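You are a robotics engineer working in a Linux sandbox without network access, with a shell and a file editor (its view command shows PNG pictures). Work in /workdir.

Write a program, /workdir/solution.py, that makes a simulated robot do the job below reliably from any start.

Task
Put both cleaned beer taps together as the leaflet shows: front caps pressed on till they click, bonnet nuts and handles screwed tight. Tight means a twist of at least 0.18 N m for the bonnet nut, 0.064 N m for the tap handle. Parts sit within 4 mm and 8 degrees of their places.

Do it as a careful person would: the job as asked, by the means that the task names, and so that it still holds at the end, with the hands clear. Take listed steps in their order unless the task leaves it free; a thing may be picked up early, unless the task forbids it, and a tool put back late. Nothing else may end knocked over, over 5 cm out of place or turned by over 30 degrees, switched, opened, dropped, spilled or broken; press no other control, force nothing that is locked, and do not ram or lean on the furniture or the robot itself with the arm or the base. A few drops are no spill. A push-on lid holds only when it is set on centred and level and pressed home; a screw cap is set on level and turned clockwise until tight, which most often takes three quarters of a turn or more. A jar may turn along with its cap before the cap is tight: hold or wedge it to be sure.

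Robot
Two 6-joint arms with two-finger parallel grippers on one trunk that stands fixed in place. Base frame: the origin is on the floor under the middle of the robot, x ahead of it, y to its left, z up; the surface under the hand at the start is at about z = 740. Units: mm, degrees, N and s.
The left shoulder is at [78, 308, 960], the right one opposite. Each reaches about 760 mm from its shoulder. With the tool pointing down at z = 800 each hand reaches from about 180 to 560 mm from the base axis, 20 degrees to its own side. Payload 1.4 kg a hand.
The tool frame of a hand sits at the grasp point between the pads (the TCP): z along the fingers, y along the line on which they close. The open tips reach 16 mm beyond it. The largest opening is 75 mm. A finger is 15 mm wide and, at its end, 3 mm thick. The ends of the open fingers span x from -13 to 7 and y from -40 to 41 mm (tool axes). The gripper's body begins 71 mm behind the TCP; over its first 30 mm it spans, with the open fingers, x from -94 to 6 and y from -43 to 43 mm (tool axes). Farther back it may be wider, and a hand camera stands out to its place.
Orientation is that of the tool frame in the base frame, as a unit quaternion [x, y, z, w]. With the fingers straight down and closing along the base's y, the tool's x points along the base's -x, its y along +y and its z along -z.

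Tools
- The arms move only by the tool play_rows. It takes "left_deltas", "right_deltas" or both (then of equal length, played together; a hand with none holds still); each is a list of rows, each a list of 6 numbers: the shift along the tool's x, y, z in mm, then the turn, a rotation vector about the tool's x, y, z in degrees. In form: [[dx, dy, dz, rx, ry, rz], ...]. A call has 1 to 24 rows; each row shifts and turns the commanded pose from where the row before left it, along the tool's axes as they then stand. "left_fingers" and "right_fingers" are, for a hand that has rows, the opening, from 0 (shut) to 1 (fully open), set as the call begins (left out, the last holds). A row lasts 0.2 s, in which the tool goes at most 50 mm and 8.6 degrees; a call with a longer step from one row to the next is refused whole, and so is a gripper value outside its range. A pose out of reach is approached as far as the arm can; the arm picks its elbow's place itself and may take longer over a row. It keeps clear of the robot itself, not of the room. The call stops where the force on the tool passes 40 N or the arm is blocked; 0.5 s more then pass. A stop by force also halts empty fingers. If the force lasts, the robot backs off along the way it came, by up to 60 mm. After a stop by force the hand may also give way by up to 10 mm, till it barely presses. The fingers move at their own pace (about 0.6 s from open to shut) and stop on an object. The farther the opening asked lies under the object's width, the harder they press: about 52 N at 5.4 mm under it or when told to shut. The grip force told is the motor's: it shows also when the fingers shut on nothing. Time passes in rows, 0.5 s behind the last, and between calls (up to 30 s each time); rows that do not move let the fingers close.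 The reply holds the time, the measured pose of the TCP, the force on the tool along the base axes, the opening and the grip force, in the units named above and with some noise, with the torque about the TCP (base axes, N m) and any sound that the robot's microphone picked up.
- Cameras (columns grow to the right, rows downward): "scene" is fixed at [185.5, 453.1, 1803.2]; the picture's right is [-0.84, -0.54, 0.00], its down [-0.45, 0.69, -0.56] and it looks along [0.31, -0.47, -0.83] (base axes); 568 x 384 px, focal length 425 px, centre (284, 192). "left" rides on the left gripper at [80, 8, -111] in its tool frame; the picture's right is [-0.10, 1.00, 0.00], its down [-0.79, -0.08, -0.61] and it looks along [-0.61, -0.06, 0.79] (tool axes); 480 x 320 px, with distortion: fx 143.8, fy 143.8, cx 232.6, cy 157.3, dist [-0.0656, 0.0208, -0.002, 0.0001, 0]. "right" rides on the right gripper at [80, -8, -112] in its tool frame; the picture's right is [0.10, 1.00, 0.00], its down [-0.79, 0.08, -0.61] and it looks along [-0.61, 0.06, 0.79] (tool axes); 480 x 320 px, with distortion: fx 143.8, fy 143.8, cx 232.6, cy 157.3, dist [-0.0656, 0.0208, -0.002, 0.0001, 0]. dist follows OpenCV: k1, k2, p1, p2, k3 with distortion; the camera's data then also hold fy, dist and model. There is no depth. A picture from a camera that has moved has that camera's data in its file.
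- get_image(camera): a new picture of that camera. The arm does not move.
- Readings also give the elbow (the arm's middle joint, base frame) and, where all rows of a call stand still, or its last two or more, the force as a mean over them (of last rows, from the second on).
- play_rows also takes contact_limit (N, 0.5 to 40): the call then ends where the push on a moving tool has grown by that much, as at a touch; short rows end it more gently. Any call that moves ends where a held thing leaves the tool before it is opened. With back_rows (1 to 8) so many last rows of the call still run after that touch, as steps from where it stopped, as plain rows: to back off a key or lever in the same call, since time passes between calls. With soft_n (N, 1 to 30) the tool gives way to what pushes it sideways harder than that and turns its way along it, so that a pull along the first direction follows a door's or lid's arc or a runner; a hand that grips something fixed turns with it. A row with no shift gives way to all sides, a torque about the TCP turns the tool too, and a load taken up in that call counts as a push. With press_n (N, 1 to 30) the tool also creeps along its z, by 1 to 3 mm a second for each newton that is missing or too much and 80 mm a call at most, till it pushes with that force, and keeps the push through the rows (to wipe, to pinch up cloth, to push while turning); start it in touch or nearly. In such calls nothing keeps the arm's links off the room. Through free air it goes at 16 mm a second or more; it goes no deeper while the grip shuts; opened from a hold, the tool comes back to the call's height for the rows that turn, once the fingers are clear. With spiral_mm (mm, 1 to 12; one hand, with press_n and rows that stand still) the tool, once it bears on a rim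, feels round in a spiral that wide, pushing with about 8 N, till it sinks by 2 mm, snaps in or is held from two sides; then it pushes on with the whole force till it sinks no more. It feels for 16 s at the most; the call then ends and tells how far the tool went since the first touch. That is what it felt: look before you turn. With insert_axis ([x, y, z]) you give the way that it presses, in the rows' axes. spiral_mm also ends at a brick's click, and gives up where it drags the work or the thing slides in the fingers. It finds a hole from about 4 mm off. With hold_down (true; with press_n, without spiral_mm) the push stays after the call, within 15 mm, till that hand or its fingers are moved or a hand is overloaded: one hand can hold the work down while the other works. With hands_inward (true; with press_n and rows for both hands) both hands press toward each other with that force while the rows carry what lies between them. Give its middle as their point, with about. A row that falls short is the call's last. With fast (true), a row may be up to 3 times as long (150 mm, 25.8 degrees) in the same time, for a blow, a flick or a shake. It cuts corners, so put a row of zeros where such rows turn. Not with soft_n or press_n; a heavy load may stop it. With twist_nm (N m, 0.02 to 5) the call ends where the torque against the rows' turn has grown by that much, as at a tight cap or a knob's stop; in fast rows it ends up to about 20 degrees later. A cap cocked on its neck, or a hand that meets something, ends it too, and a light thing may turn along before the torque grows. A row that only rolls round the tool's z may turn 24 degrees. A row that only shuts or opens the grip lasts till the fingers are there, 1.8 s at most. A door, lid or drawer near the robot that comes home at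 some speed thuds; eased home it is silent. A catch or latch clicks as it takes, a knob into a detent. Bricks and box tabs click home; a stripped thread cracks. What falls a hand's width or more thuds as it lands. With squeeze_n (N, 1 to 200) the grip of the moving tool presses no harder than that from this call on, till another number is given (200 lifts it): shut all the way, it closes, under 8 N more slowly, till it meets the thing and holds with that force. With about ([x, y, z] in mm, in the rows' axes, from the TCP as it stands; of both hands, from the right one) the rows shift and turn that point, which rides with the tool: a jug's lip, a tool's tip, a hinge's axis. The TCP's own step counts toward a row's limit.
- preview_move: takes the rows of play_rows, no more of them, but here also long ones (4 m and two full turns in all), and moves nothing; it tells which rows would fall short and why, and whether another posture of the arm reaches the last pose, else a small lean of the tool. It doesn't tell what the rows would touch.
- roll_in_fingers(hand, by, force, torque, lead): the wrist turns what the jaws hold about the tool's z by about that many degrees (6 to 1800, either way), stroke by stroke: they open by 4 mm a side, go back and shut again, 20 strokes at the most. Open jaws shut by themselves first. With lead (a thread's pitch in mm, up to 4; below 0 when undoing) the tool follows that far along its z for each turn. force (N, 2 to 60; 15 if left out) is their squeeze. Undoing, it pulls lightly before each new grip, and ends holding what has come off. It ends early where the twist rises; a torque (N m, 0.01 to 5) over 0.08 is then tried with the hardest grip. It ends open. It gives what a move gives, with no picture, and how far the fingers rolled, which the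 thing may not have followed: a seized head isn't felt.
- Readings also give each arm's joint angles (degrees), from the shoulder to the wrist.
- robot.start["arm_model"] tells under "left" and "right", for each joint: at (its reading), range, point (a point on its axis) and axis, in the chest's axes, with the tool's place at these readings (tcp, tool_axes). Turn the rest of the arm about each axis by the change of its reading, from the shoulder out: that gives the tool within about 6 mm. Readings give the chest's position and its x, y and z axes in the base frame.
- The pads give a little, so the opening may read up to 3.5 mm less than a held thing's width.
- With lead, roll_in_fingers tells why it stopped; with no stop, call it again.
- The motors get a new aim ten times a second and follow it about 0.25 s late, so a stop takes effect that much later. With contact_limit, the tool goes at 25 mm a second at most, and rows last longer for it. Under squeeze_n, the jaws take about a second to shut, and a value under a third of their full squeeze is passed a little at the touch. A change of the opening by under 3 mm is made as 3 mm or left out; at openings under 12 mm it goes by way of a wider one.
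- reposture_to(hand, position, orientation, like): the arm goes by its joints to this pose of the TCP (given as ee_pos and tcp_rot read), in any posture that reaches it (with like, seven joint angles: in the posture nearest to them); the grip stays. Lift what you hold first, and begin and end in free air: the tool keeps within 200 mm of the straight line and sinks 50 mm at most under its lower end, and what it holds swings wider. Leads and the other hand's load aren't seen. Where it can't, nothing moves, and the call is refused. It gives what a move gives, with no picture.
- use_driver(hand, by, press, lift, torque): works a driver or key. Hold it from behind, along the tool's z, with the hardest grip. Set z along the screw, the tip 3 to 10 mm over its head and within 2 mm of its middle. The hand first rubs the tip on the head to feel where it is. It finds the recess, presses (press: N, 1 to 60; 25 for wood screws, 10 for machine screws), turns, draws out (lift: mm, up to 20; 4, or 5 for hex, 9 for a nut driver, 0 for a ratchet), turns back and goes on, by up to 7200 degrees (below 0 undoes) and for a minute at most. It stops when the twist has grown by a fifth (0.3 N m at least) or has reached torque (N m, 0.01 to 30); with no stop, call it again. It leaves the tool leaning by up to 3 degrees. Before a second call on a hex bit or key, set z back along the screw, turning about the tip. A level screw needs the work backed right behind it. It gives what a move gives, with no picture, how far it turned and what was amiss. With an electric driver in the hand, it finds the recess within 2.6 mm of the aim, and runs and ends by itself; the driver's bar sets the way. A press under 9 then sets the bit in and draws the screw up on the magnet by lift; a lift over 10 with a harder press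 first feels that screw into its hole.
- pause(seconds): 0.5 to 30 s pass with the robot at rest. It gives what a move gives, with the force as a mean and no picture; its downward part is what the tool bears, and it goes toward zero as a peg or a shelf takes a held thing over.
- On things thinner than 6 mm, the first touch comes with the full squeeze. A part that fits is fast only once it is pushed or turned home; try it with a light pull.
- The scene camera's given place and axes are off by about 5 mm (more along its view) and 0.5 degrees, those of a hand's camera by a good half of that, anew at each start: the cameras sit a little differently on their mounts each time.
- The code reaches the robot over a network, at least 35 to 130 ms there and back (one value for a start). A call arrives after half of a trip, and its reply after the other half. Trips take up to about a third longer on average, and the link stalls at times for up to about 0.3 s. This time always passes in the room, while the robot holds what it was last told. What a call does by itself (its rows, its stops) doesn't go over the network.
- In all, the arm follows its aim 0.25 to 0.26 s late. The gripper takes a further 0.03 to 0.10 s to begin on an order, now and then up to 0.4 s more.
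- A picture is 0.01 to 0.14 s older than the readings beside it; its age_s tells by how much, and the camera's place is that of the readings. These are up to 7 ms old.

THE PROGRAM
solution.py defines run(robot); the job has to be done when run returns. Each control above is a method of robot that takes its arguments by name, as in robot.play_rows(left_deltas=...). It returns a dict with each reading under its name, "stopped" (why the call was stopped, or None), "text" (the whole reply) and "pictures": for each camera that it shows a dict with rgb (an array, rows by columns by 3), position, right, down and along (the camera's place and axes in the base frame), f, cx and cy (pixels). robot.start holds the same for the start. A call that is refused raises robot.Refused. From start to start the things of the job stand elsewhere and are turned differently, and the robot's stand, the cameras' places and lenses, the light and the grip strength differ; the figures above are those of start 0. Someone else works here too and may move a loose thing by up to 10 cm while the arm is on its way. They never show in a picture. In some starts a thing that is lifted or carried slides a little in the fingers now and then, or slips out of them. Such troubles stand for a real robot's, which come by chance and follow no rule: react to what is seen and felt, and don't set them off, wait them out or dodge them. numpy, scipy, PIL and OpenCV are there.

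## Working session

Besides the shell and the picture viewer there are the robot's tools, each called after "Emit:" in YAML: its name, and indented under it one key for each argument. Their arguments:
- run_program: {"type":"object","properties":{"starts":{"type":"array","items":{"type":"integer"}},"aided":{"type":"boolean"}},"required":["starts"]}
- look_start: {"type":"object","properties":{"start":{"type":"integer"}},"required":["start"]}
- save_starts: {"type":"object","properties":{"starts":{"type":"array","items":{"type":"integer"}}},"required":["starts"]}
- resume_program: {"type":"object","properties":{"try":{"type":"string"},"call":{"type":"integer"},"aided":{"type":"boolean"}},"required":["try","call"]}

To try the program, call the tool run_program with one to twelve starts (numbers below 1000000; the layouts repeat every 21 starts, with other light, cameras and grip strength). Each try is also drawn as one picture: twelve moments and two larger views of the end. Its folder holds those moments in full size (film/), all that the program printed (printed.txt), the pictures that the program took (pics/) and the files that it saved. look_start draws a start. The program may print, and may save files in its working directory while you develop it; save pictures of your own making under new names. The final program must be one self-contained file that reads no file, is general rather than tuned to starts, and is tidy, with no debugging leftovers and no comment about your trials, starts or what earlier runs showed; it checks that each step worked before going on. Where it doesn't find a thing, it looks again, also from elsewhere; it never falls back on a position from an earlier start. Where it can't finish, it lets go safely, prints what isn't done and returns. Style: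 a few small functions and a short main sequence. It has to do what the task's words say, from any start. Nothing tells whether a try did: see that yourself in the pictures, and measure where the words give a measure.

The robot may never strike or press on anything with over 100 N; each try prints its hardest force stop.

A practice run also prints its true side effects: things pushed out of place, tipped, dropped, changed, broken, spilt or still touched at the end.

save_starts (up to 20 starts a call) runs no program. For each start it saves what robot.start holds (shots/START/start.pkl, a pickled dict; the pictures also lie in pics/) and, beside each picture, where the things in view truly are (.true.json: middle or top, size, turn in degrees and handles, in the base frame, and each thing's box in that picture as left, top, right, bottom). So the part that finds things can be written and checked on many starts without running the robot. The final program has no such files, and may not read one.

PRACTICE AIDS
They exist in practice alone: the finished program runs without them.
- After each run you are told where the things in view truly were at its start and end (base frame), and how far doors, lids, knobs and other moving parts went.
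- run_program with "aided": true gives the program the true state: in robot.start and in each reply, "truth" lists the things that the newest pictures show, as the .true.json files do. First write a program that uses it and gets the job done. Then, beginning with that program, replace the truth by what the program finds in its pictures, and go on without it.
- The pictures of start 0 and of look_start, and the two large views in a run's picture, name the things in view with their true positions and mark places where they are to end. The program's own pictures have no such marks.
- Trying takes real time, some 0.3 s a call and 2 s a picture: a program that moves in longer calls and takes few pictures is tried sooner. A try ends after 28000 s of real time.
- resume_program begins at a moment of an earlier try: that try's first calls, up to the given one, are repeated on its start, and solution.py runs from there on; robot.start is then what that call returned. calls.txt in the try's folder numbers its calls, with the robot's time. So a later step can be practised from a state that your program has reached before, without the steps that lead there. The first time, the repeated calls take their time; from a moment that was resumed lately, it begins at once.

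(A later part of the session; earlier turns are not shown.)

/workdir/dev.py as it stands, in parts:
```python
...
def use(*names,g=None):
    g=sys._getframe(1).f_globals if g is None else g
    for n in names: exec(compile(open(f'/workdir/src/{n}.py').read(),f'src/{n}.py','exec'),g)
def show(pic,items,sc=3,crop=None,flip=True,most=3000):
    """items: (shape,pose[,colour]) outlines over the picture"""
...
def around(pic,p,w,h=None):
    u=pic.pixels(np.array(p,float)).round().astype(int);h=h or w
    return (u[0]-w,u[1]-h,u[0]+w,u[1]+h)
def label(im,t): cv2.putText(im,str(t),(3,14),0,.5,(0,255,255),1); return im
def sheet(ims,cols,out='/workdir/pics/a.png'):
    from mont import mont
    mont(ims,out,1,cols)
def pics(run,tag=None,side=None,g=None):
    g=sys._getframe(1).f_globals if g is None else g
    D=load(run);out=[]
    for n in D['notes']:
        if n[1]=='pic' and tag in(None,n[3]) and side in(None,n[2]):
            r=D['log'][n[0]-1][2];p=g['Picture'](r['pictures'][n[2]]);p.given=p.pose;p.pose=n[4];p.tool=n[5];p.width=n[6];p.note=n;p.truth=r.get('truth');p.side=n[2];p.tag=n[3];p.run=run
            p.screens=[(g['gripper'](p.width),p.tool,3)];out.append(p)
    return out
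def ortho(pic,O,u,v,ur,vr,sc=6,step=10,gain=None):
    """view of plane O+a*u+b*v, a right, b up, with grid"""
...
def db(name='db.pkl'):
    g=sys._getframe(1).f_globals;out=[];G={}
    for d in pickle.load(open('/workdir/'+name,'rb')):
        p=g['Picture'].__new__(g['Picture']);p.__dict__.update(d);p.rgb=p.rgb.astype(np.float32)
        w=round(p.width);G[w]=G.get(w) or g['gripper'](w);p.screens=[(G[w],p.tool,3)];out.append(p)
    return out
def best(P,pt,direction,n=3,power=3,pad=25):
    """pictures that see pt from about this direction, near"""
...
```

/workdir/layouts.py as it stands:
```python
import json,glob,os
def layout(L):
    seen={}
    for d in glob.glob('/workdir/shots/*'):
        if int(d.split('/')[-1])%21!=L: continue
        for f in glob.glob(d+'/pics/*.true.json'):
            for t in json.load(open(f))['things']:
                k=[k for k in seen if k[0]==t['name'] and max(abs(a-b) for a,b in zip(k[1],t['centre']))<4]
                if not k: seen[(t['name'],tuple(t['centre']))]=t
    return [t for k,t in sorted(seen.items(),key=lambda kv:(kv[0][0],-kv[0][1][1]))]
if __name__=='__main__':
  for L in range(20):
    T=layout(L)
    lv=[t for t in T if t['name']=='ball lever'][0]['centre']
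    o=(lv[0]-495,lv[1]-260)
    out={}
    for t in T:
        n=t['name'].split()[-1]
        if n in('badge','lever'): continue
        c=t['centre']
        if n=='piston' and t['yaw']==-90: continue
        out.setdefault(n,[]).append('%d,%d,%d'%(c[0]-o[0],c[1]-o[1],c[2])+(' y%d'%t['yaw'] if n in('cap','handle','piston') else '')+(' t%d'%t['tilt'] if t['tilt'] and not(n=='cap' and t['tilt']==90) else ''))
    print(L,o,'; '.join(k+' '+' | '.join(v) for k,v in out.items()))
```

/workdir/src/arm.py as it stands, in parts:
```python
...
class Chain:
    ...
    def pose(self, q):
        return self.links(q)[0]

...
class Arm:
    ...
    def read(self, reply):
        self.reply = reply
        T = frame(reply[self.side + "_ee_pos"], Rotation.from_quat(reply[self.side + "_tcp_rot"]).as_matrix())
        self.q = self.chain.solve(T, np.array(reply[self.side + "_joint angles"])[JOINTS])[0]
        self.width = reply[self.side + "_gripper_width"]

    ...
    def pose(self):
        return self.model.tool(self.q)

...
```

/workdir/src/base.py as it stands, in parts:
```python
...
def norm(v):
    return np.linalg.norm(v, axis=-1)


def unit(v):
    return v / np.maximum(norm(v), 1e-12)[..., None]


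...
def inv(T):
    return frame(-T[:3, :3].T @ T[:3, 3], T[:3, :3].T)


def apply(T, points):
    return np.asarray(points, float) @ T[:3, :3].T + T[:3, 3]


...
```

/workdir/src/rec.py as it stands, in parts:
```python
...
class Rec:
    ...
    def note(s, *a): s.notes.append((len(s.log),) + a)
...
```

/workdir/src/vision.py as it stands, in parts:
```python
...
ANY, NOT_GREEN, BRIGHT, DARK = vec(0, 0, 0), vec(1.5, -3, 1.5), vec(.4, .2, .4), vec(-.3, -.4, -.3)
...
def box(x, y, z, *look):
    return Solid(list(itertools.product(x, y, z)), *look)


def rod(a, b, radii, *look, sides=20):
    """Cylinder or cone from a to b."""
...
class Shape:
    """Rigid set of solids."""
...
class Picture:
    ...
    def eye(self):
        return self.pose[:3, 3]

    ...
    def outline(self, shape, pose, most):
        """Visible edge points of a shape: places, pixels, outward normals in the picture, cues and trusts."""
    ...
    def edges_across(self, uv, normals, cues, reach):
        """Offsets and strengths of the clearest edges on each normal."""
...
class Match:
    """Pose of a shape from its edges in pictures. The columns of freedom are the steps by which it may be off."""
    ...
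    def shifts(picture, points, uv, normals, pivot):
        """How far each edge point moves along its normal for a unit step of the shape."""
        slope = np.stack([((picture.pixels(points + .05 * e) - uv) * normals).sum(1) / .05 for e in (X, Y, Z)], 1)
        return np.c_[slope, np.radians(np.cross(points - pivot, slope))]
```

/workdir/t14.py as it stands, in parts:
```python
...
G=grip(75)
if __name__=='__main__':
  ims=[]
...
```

View /workdir/pics/a.png

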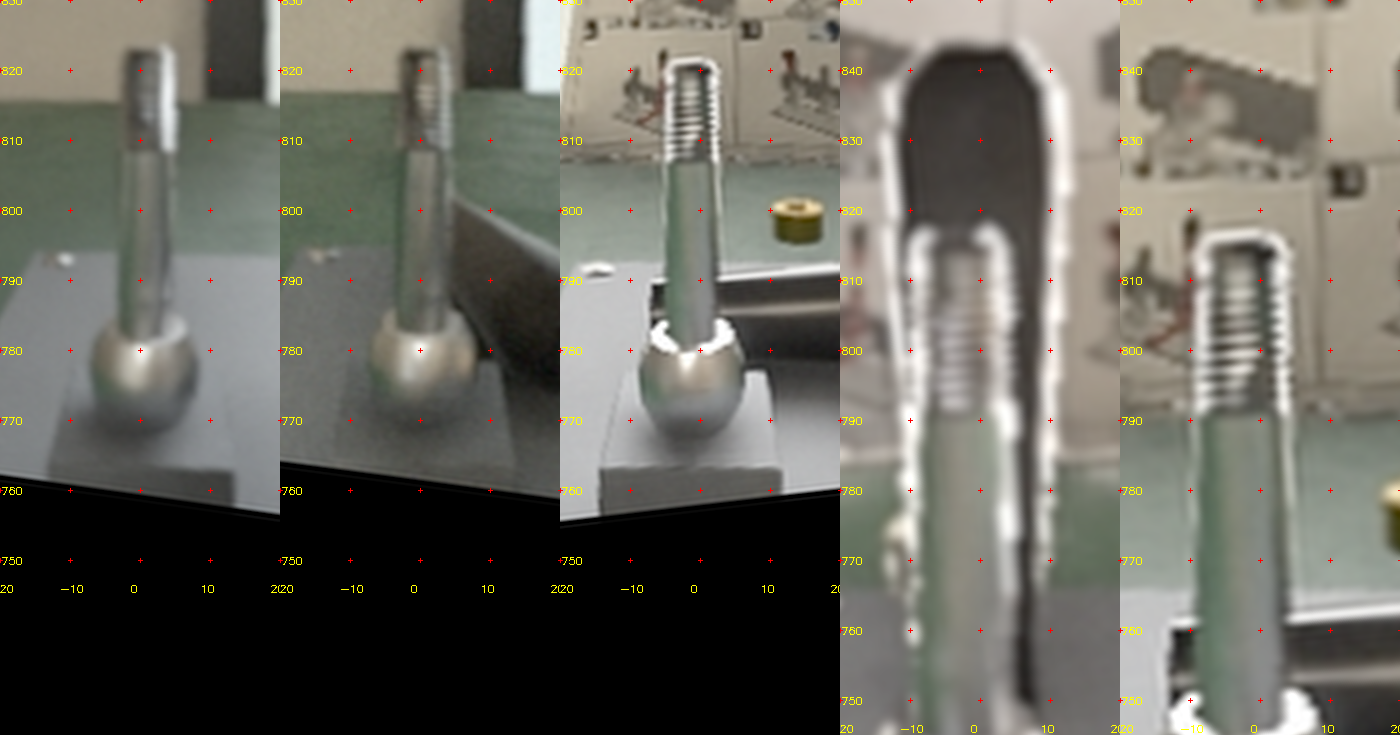

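View /workdir/pics/b.png

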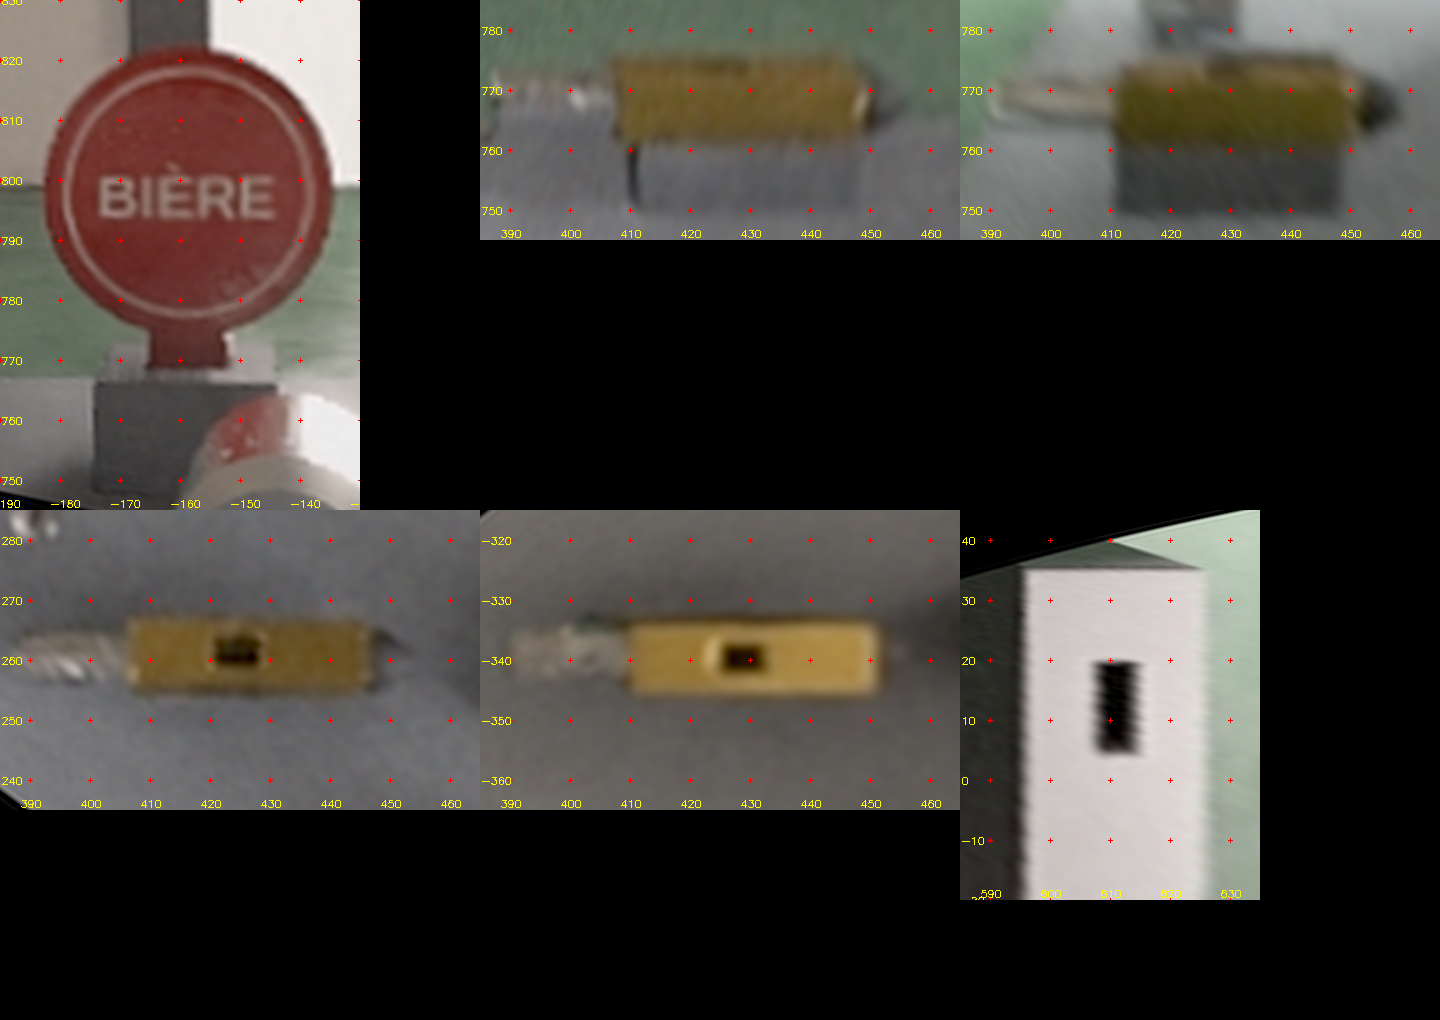

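```bash
cd /workdir; cat > ba.py <<'E'
from dev import *
use('base','vision','m0')
Solid0=Solid
class Light:
    def __init__(s,c,*a): s.corners=np.array(c,float)
def corners(build,g):
    global Solid
    Solid=Light
    try: return np.vstack([s.corners for s in build(g)])
    finally: Solid=Solid0
def attach(build,g):
    """shape + d(mark)/d(param)"""
    S=build(g);sh=Shape(S);C=corners(build,g);keys=list(g)
    dC=np.stack([(corners(build,{**g,k:g[k]+.01})-C)/.01 for k in keys],-1)
    out=[];o=0
    for s in S:
        n=len(s.corners)
        if s.trust:
            m=s.marks;D=s.corners[None]-m[:,None,:3];d=unit(m[:,3:6]);t=(D*d[:,None]).sum(2);perp=norm(D-t[...,None]*d[:,None])
            ta=np.where((perp<1e-3)&(t<0),t,-1e9);tb=np.where((perp<1e-3)&(t>0),t,1e9);a=ta.argmax(1);b=tb.argmin(1);ta=ta.max(1);tb=tb.min(1)
            w=(-ta/(tb-ta))[:,None,None];out.append(dC[o+a]*(1-w)+dC[o+b]*w)
        o+=n
    from scipy.spatial import cKDTree
    return sh,np.vstack(out),cKDTree(sh.marks[:,:3])
def normal_eq(m,dM,tree):
    Js,Gs,rs=[],[],[]
    for p,*_ in m.views:
        pts,uv,n,cue,tr=p.outline(m.shape,m.pose,1200)
        if not len(pts): continue
        J=Match.shifts(p,pts,uv,n,m.pivot);off,st=p.edges_across(uv,n,cue,2)
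        pull=st*np.exp(-.5*(off/m.width)**2);tot=pull.sum(1);r=(pull*off).sum(1)/(tot+1e-9);w=np.sqrt(tot/(tot+.15)*tr)
        i=tree.query(apply(inv(m.pose),pts))[1]
        G=np.einsum('ni,nik->nk',J[:,:3]@m.pose[:3,:3],dM[i])
        Js.append(J*w[:,None]);Gs.append(G*w[:,None]);rs.append(r*w)
    return np.vstack(Js),np.vstack(Gs),np.concatenate(rs)
def schur(J,G,r,free):
    A=np.vstack([J@free,.5*np.eye(free.shape[1])]);B=np.vstack([np.c_[G,r],np.zeros((free.shape[1],G.shape[1]+1))])
    B=B-A@np.linalg.lstsq(A,B,rcond=None)[0]
    return B.T@B
def report(g,H,damp=1e-2):
    keys=list(g);C=np.linalg.inv(H[:-1,:-1]+damp*np.eye(len(keys)));d=C@H[:-1,-1]
    return {k:g[k]+x for k,x in zip(keys,d)},np.sqrt(np.diag(C))*.5
E
cat > t18.py <<'E'
exec(open('ba.py').read())
g=dict(tx0=380,tx1=610,ty0=100,ty1=300,tz=750,px0=548,px1=645,fy=-100,pw=137.5,pz=746,bx0=596,bx1=626,bw=135,bz0=812.5,bz1=866,
 qx=611,qy=90,qr=10,dy=60,az=838.5,r=14.5,x0=537.5,sx=528,sr=11,br=8.5,nx=557,nr=11.5,nz=865,hr=8.5,fr=18,fx=592,ux=576,vx=562,vz=788,ur=6,
 sy=112.5,sl=7.75,sw=3.75,lb=11.5,lz=768,bb=7,bl=14.5,bz=768,cx0=411,cx1=449,cw=4,ballz=777,stem=4,disc=25,discz=798,ball=8)
def build(g):
    o=type('o',(),g);c=lambda m,h:(m-h,m+h)
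    S=[box((o.px0,o.px1),c(o.fy,o.pw),(740,o.pz)),box((o.bx0,o.bx1),c(o.fy,o.bw),(o.bz0,o.bz1))]
    for s,t in((1,0),(-1,-600)):
        y=o.fy+s*o.dy
        S+=[box((o.tx0,o.tx1),(o.ty0+t,o.ty1+t),(740,o.tz),NOT_GREEN),rod((o.qx,o.fy+s*o.qy,o.pz-1),(o.qx,o.fy+s*o.qy,o.bz0+1),o.qr),
          rod((o.x0,y,o.az),(o.fx+1,y,o.az),o.r),rod((o.fx,y,o.az),(o.bx0+1,y,o.az),o.fr),rod((o.sx,y,o.az),(o.x0+1,y,o.az),o.sr),rod((o.sx-.2,y,o.az),(o.sx+1,y,o.az),o.br),
          rod((o.nx,y,o.az),(o.nx,y,o.nz),o.nr),rod((o.nx,y,o.nz-1),(o.nx,y,o.nz+.2),o.hr),rod((o.ux+2,y,830),(o.vx,y,o.vz),o.ur),
          box((570,592),(y+s*14,y+s*30),(822,844),ANY,0),
          box(c((o.bx0+o.bx1)/2,o.sw),c(o.fy+s*o.sy,o.sl),(o.bz1-1,o.bz1+.2)),
          box(c(495,o.lb),c(260+t,o.lb),(749,o.lz)),box(c(567,o.bb),c(160+t,o.bl),(749,o.bz)),box((o.cx0,o.cx1),c(260+t,o.cw),(749,761.5)),
          box((390,460),c(260+t,7),(761,774),ANY,0),
          rod((495,260+t,780),(495,260+t,822),o.stem),rod((495,260+t,769),(495,260+t,785),8.5,ANY,0),rod((564,160+t,o.discz),(570,160+t,o.discz),o.disc,sides=32)]
    return S
if __name__=='__main__':
  P=db()
  for it in range(4):
    sh,dM,tree=attach(build,g);H=0;sup=[]
    for p in P[it%2::2] if it<3 else P:
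        free=np.diag([2,2,2,.5,.5,.5])
        m=Match([p],sh,np.eye(4),free,p.eye,1000)
        if m.support<.4: continue
        p.pose=inv(m.pose)@p.pose;m.pose=np.eye(4);m.shape=sh;m.pivot=p.eye;m.width=[1,.8,.6,.5][it]
        H=H+schur(*normal_eq(m,dM,tree),free*3);sup.append(m.support)
    g,sd=report(g,H,1)
    print(it,np.mean(sup),' '.join(f'{k}={v:.1f}' for k,v in g.items()),flush=True)
  print(sd)
  pickle.dump(g,open('g.pkl','wb'))
  L=[]
  for p in P:
    d=dict(p.__dict__);d['rgb']=p.rgb.astype(np.uint8);d.pop('screens');L.append(d)
  pickle.dump(L,open('db.pkl','wb'))
  ims=[show(p,[(sh,np.eye(4))],4,around(p,(560,-40,835),60,50)) for d in((-1,0,1),(-1,1,.5),(-.3,1,1)) for p in best(P,(550,-40,840),d,2)]
  sheet(ims,3)
E
time python3 t18.py
```

```text
0 0.5398841975614628 tx0=379.9 tx1=609.6 ty0=100.0 ty1=300.1 tz=749.0 px0=547.4 px1=645.0 fy=-100.0 pw=138.5 pz=744.7 bx0=596.2 bx1=626.0 bw=134.8 bz0=812.6 bz1=865.9 qx=610.4 qy=90.5 qr=9.7 dy=59.4 az=838.4 r=14.3 x0=536.9 sx=527.7 sr=10.7 br=8.5 nx=556.6 nr=11.5 nz=864.7 hr=8.9 fr=17.6 fx=591.7 ux=575.7 vx=561.3 vz=786.8 ur=5.8 sy=112.3 sl=7.7 sw=3.5 lb=11.6 lz=768.2 bb=8.0 bl=14.8 bz=767.2 cx0=411.1 cx1=448.7 cw=3.6 ballz=777.0 stem=3.9 disc=24.7 discz=797.5 ball=8.0
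1 0.5746903058913042 tx0=380.0 tx1=609.5 ty0=100.1 ty1=300.1 tz=748.7 px0=547.1 px1=645.6 fy=-100.0 pw=139.1 pz=743.9 bx0=596.0 bx1=625.8 bw=134.8 bz0=812.7 bz1=866.1 qx=609.9 qy=91.0 qr=9.5 dy=58.9 az=838.6 r=14.1 x0=536.0 sx=527.3 sr=10.4 br=8.5 nx=556.3 nr=11.6 nz=864.7 hr=9.1 fr=17.4 fx=591.4 ux=575.2 vx=560.6 vz=785.5 ur=5.7 sy=112.2 sl=7.7 sw=3.5 lb=11.7 lz=768.4 bb=9.2 bl=14.9 bz=766.9 cx0=411.1 cx1=448.7 cw=3.3 ballz=777.0 stem=3.8 disc=24.6 discz=797.4 ball=8.0
2 0.5883219884957795 tx0=379.9 tx1=609.5 ty0=100.1 ty1=300.1 tz=748.6 px0=547.0 px1=646.0 fy=-100.0 pw=139.4 pz=743.7 bx0=595.8 bx1=625.5 bw=134.7 bz0=812.9 bz1=866.2 qx=609.4 qy=91.2 qr=9.3 dy=58.5 az=838.7 r=14.0 x0=535.4 sx=527.0 sr=10.2 br=8.4 nx=556.0 nr=11.7 nz=864.8 hr=9.3 fr=17.2 fx=590.9 ux=574.9 vx=560.0 vz=785.0 ur=5.8 sy=112.1 sl=7.6 sw=3.5 lb=11.8 lz=768.7 bb=9.6 bl=14.9 bz=766.9 cx0=411.2 cx1=448.6 cw=3.4 ballz=777.0 stem=3.8 disc=24.6 discz=797.3 ball=8.0
3 0.597355426937082 tx0=379.9 tx1=609.5 ty0=100.0 ty1=300.1 tz=748.6 px0=547.0 px1=646.1 fy=-100.1 pw=139.6 pz=743.6 bx0=595.6 bx1=625.3 bw=134.7 bz0=813.0 bz1=866.4 qx=609.0 qy=91.4 qr=9.2 dy=58.3 az=838.9 r=14.0 x0=534.9 sx=526.8 sr=10.0 br=8.3 nx=555.8 nr=11.9 nz=864.9 hr=9.6 fr=17.2 fx=590.7 ux=574.7 vx=559.8 vz=784.8 ur=5.8 sy=112.0 sl=7.7 sw=3.5 lb=11.8 lz=768.8 bb=9.8 bl=14.8 bz=766.9 cx0=411.2 cx1=448.6 cw=3.4 ballz=777.0 stem=3.9 disc=24.7 discz=797.3 ball=8.0
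[0.02 0.02 0.01 0.01 0.01 0.02 0.03 0.01 0.01 0.01 0.02 0.02 0.01 0.01 0.01 0.03 0.02 0.02 0.01 0.01 0.01 0.02 0.02 0.01 0.01 0.02 0.01 0.01 0.02 0.01 0.03 0.04 0.03 0.03 0.01 0.04 0.04 0.03 0.01
 0.02 0.02 0.01 0.02 0.04 0.04 0.03 0.5  0.01 0.01 0.01 0.5 ]
real	1m52.455s
user	3m36.983s
sys	0m1.150s
```

View /workdir/pics/a.png

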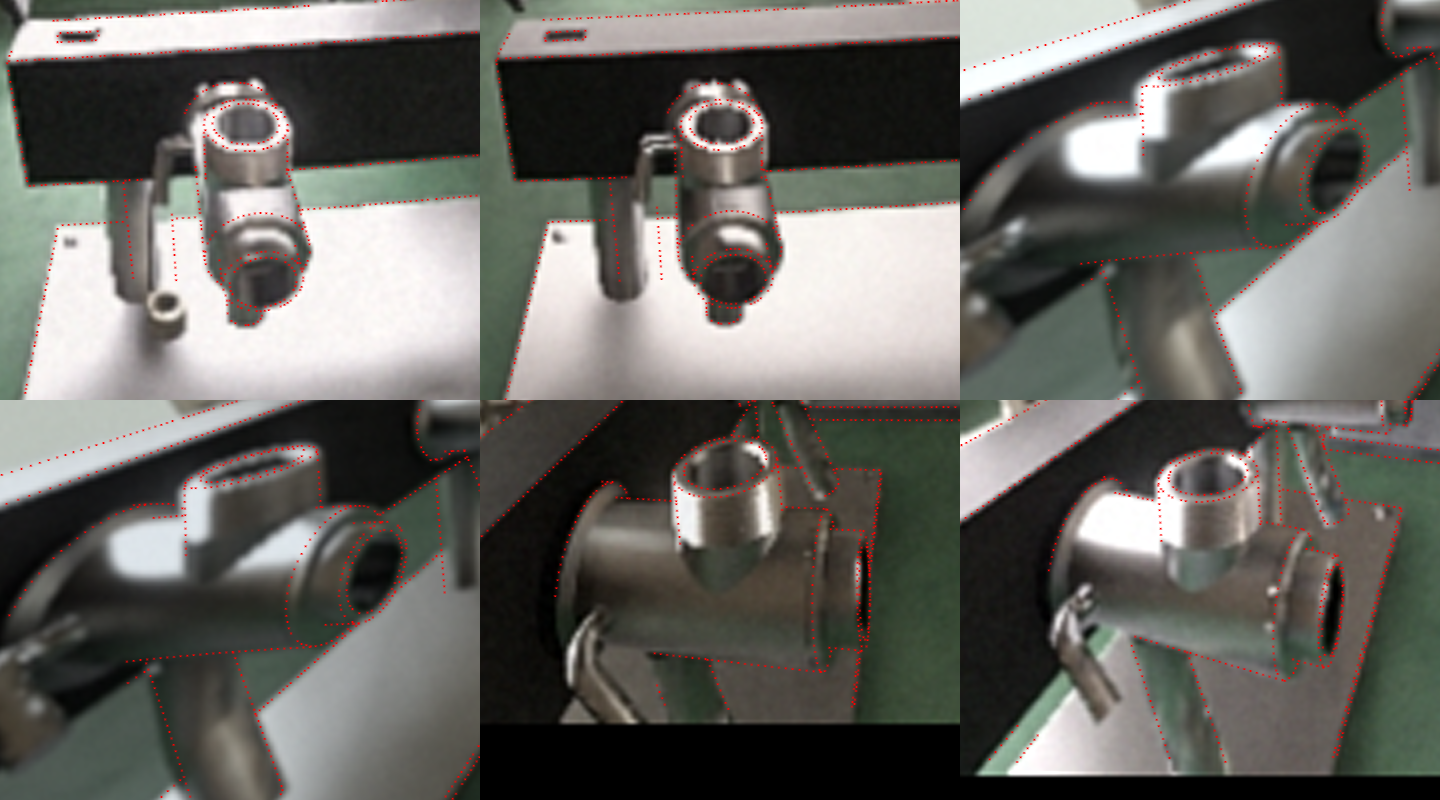

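```bash
cd /workdir; export OMP_NUM_THREADS=1 OPENBLAS_NUM_THREADS=1; python3 - <<'E'
from layouts import layout
for L in range(20):
    for t in layout(L):
        if t['foot_top_z'][0] not in(740,750,752,754,762): print(L,t['name'],t['centre'],t['tilt'],t['yaw'],t['foot_top_z'])
E
sed -i 's/(740,o.pz))/(o.pz0,o.pz))/; s/(740,o.tz),NOT_GREEN/(o.tz,750),NOT_GREEN/' t18.py
sed -i "s/^  P=db()/  P=db();g.update(pickle.load(open('g.pkl','rb')));g.update(tz=740.5,pz0=740,pz=744,qy=105,dy=58,nx=555.5,x0=535,pw=140)/" t18.py
sed -i 's/m.width=\[1,.8,.6,.5\]\[it\]/m.width=.7/; s/for it in range(4)/for it in range(6)/; s/if it<3 else/if it<5 else/' t18.py; time python3 t18.py | tail -5
```

```text
0 tap handle [583.0, -319.0, 761.0] 86 31.0 [739.0, 782.0]
1 brass collar [488.0, -78.0, 749.0] 24 -104.0 [739.0, 760.0]
1 tap handle [506.0, 385.0, 761.0] 87 -19.0 [746.0, 777.0]
2 tap handle [517.0, 293.0, 761.0] 87 96.0 [743.0, 779.0]
3 ball washer [539.0, 86.0, 752.0] 0 96.0 [746.0, 758.0]
3 tap handle [499.0, 315.0, 761.0] 87 -97.0 [746.0, 777.0]
4 tap handle [436.0, 333.0, 761.0] 87 -91.0 [746.0, 777.0]
4 tap handle [498.0, -227.0, 761.0] 87 87.0 [746.0, 777.0]
6 front cap [407.0, 330.0, 764.0] 90 -87.0 [746.0, 781.0]
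6 front cap [427.0, -258.0, 763.0] 90 92.0 [745.0, 782.0]
6 tap handle [580.0, 303.0, 761.0] 86 104.0 [742.0, 780.0]
6 tap handle [567.0, -269.0, 761.0] 87 48.0 [746.0, 777.0]
7 front cap [422.0, 154.0, 764.0] 90 66.0 [745.0, 782.0]
7 tap handle [578.0, 250.0, 761.0] 87 113.0 [744.0, 778.0]
7 tap handle [578.0, -367.0, 761.0] 87 -104.0 [742.0, 779.0]
8 front cap [410.0, -256.0, 763.0] 90 76.0 [744.0, 782.0]
8 tap handle [487.0, 336.0, 761.0] 87 -93.0 [746.0, 777.0]
8 tap handle [507.0, -274.0, 761.0] 87 33.0 [746.0, 777.0]
9 ball washer [552.0, -292.0, 748.0] 90 -179.0 [738.0, 757.0]
9 tap handle [537.0, 234.0, 761.0] 86 69.0 [742.0, 780.0]
10 tap handle [581.0, 326.0, 761.0] 86 -1.0 [745.0, 777.0]
11 tap handle [528.0, 281.0, 761.0] 87 -105.0 [742.0, 779.0]
11 tap handle [500.0, -272.0, 761.0] 87 126.0 [742.0, 779.0]
12 tap handle [502.0, 319.0, 761.0] 87 -126.0 [746.0, 777.0]
13 tap handle [518.0, 324.0, 761.0] 87 28.0 [746.0, 777.0]
14 tap handle [521.0, 280.0, 761.0] 87 -164.0 [746.0, 777.0]
15 brass collar [618.0, -391.0, 751.0] 41 127.0 [737.0, 765.0]
15 tap handle [590.0, 334.0, 761.0] 86 -65.0 [742.0, 780.0]
15 tap handle [562.0, -278.0, 761.0] 87 -62.0 [746.0, 777.0]
16 tap handle [500.0, 300.0, 761.0] 87 100.0 [746.0, 777.0]
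16 tap handle [514.0, -333.0, 761.0] 87 142.0 [746.0, 777.0]
19 ball washer [477.0, 12.0, 748.0] 90 -90.0 [738.0, 757.0]
19 tap handle [539.0, -271.0, 761.0] 87 -109.0 [743.0, 779.0]
3 0.6156974079451715 tx0=380.0 tx1=609.6 ty0=100.0 ty1=299.9 tz=741.2 px0=546.5 px1=646.1 fy=-100.2 pw=140.0 pz=745.2 bx0=595.2 bx1=625.0 bw=134.6 bz0=814.7 bz1=868.0 qx=609.0 qy=102.4 qr=8.4 dy=57.9 az=840.4 r=13.9 x0=533.4 sx=526.2 sr=9.5 br=8.2 nx=555.2 nr=12.2 nz=866.5 hr=10.4 fr=17.1 fx=590.2 ux=574.2 vx=559.7 vz=786.1 ur=6.0 sy=111.9 sl=7.7 sw=3.5 lb=11.9 lz=770.4 bb=9.8 bl=14.8 bz=768.3 cx0=411.1 cx1=448.6 cw=3.5 ballz=777.0 stem=3.9 disc=24.7 discz=798.7 ball=8.0 pz0=742.0
4 0.6155682420604243 tx0=380.0 tx1=609.7 ty0=100.1 ty1=299.9 tz=741.2 px0=546.5 px1=646.2 fy=-100.2 pw=140.0 pz=745.2 bx0=595.3 bx1=625.0 bw=134.6 bz0=814.7 bz1=868.0 qx=609.2 qy=101.9 qr=8.3 dy=57.9 az=840.5 r=13.9 x0=533.4 sx=526.2 sr=9.4 br=8.2 nx=555.3 nr=12.2 nz=866.5 hr=10.6 fr=17.1 fx=590.3 ux=574.4 vx=559.8 vz=786.2 ur=6.1 sy=111.9 sl=7.7 sw=3.5 lb=11.8 lz=770.4 bb=9.8 bl=14.8 bz=768.3 cx0=411.2 cx1=448.5 cw=3.3 ballz=777.0 stem=3.9 disc=24.6 discz=798.7 ball=8.0 pz0=742.4
5 0.6204184673302056 tx0=380.0 tx1=609.7 ty0=100.0 ty1=299.9 tz=741.2 px0=546.4 px1=646.1 fy=-100.2 pw=140.1 pz=745.3 bx0=595.2 bx1=625.0 bw=134.6 bz0=814.8 bz1=868.1 qx=609.2 qy=101.5 qr=8.3 dy=57.9 az=840.5 r=13.9 x0=533.3 sx=526.2 sr=9.3 br=8.2 nx=555.3 nr=12.2 nz=866.5 hr=10.7 fr=17.1 fx=590.3 ux=574.4 vx=559.8 vz=786.2 ur=6.1 sy=111.9 sl=7.7 sw=3.5 lb=11.8 lz=770.4 bb=9.8 bl=14.8 bz=768.4 cx0=411.1 cx1=448.6 cw=3.4 ballz=777.0 stem=3.9 disc=24.7 discz=798.7 ball=8.0 pz0=743.2
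[0.02 0.02 0.01 0.01 0.01 0.02 0.03 0.01 0.01 0.02 0.02 0.02 0.01 0.02 0.01 0.02 0.01 0.01 0.01 0.01 0.   0.02 0.02 0.01 0.01 0.02 0.01 0.01 0.02 0.01 0.02 0.03 0.02 0.03 0.01 0.04 0.04 0.03 0.01
 0.02 0.02 0.01 0.02 0.05 0.05 0.1  0.5  0.   0.01 0.01 0.5  0.02]
real	2m33.070s
user	2m30.395s
sys	0m1.299s
```

```bash
cd /workdir; export OMP_NUM_THREADS=1 OPENBLAS_NUM_THREADS=1; cat > t16.py <<'E'
from dev import *
use('base','vision','m0')
P=db()
ims=[]
for y in(-42.2,-158):
  ims+=[ortho(p,(526.2,y,840.5),-Y,Z,(-18,18),(-18,18),10,5) for p in best(P,(526,y,840),(-1,0,0),2,6,10)]
for y in(-42.2,-158):
  ims+=[ortho(p,(555.3,y,866.5),X,Y,(-18,18),(-18,18),10,5) for p in best(P,(555,y,866),(0,0,1),2,4,10)]
sheet(ims,4)
ims=[]
for y,d in((-42.2,1),(-158,-1)):
  for p in best(P,(545,y,840),(0,d,0.3),2,3,20):
    v=p.eye-(535,y,840.5);w=unit(np.cross(v,X))*d;w*=np.sign(w[2]);print(v);ims.append(ortho(p,(0,y,840.5),X,w,(515,585),(-20,32),9,5))
sheet(ims,2,'pics/b.png')
E
python3 t16.py
```

```text
[-31.71 123.51 101.87]
[-47.53 120.48  98.4 ]
[ -71.56 -151.48  101.57]
[ -79.9  -151.83  100.05]
```

View /workdir/pics/a.png

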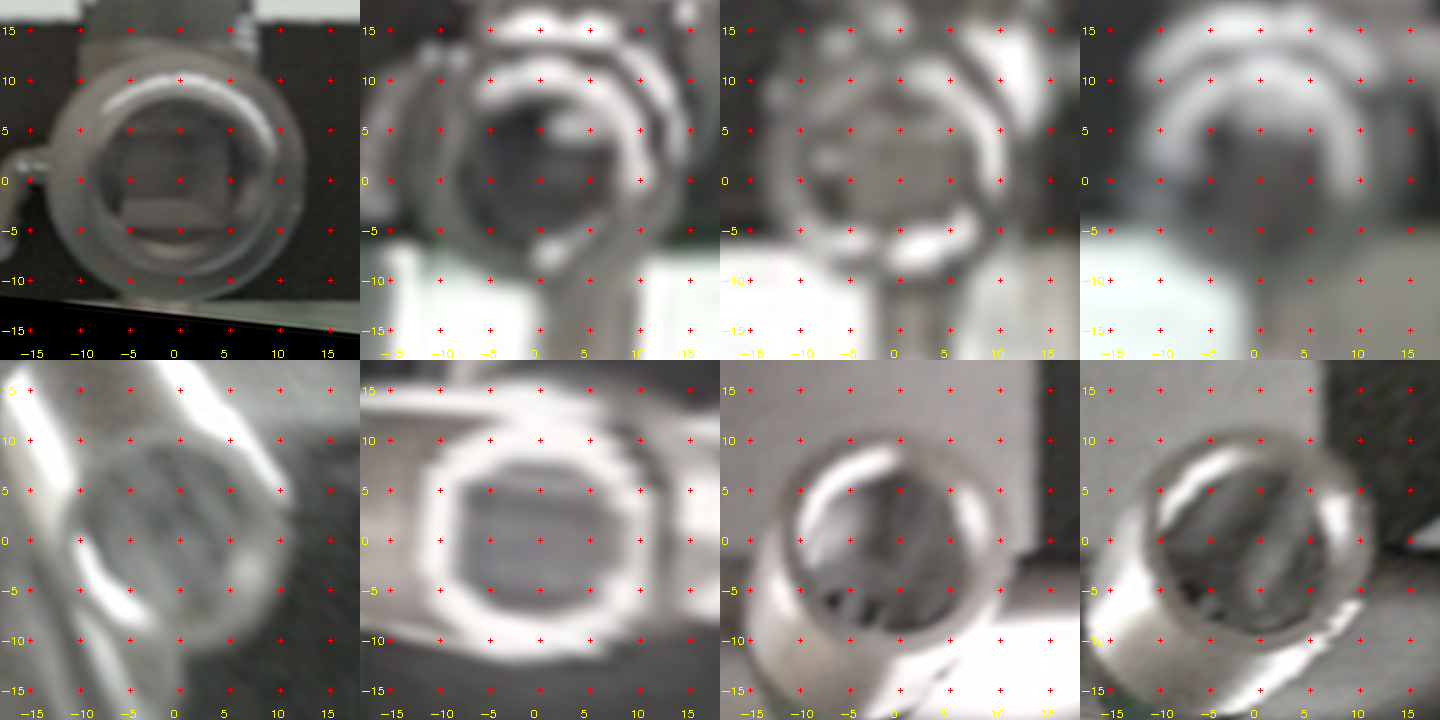

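View /workdir/pics/b.png

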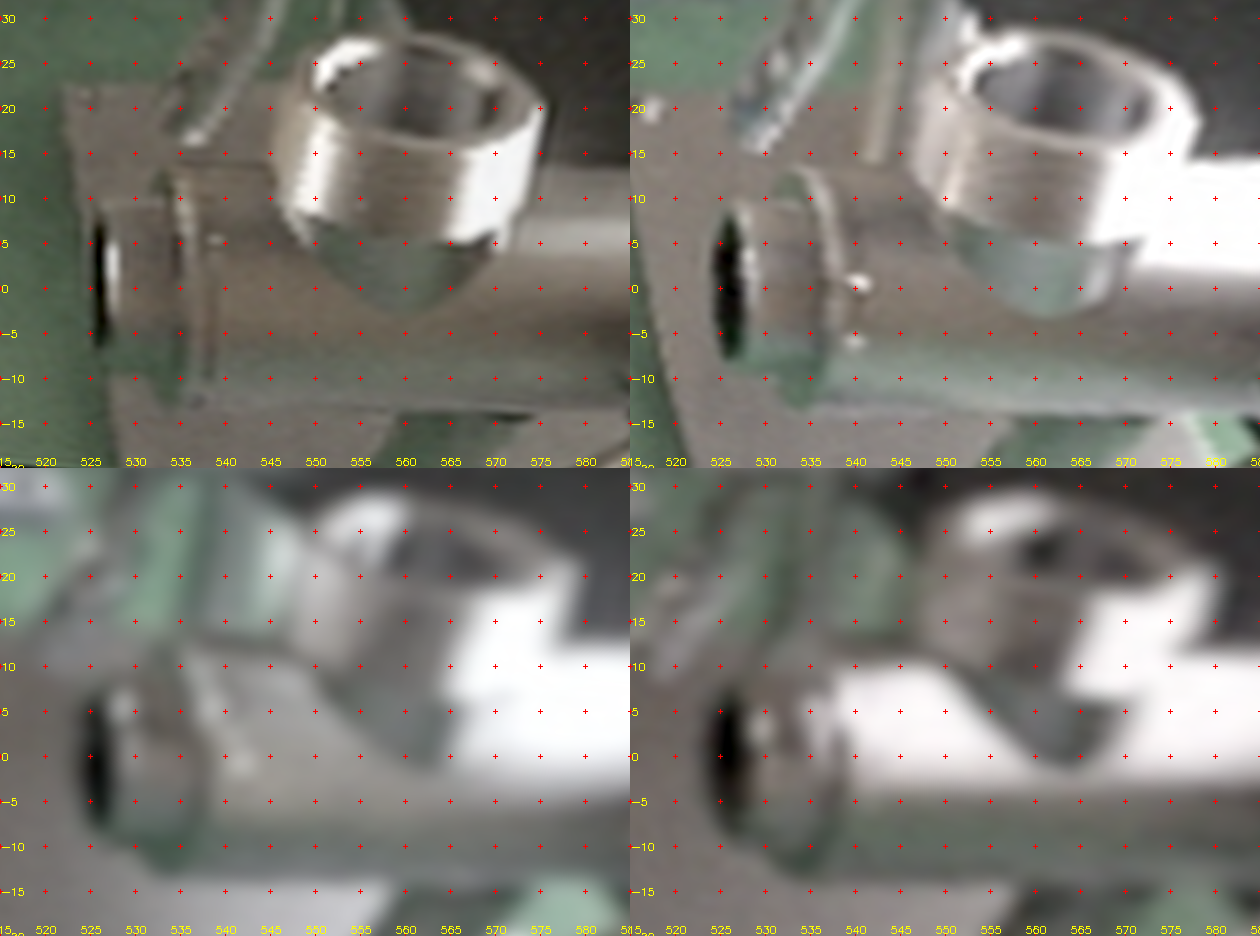

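```bash
cd /workdir; export OMP_NUM_THREADS=1 OPENBLAS_NUM_THREADS=1; cat > t16.py <<'E'
from dev import *
use('base','vision','m0')
ims=[]
for r in('009_start0','009_start13','009_start4'):
  for i,p in enumerate(pics(r,'side')):
    if i not in (3,5): continue
    T,w=p.note[9][p.side=='right' and 0 or (0 if p.side=='right' else 1)]
    sg=np.sign(apply(inv(T),p.eye)[1]);print(apply(inv(T),p.eye),w)
    ims.append(ortho(p,apply(T,(0,sg*(w/2+2),0)),T[:3,0],-T[:3,2],(-100,25),(-25,105),3.8,10,.45))
sheet(ims,3)
P=pics('009_start0','finger','left')
for p in P: p.rgb=(p.rgb/255)**.55*255
sheet([label(show(P[i],[],3,(110,130,360,300)),P[i].width) for i in(0,2,4)]+[show(P[4],[],8,(190,135,280,195))],2,'pics/b.png')
E
python3 t16.py
```

```text
[  -7.51 -171.05   -3.13] 0.0
[  5.55 252.76   1.92] 74.9
[  -9.01 -168.77   -9.33] 0.0
[ 11.56 258.41  -8.03] 74.4
[  -5.96 -171.62   -8.05] 0.0
[  7.24 259.31 -10.37] 74.5
```

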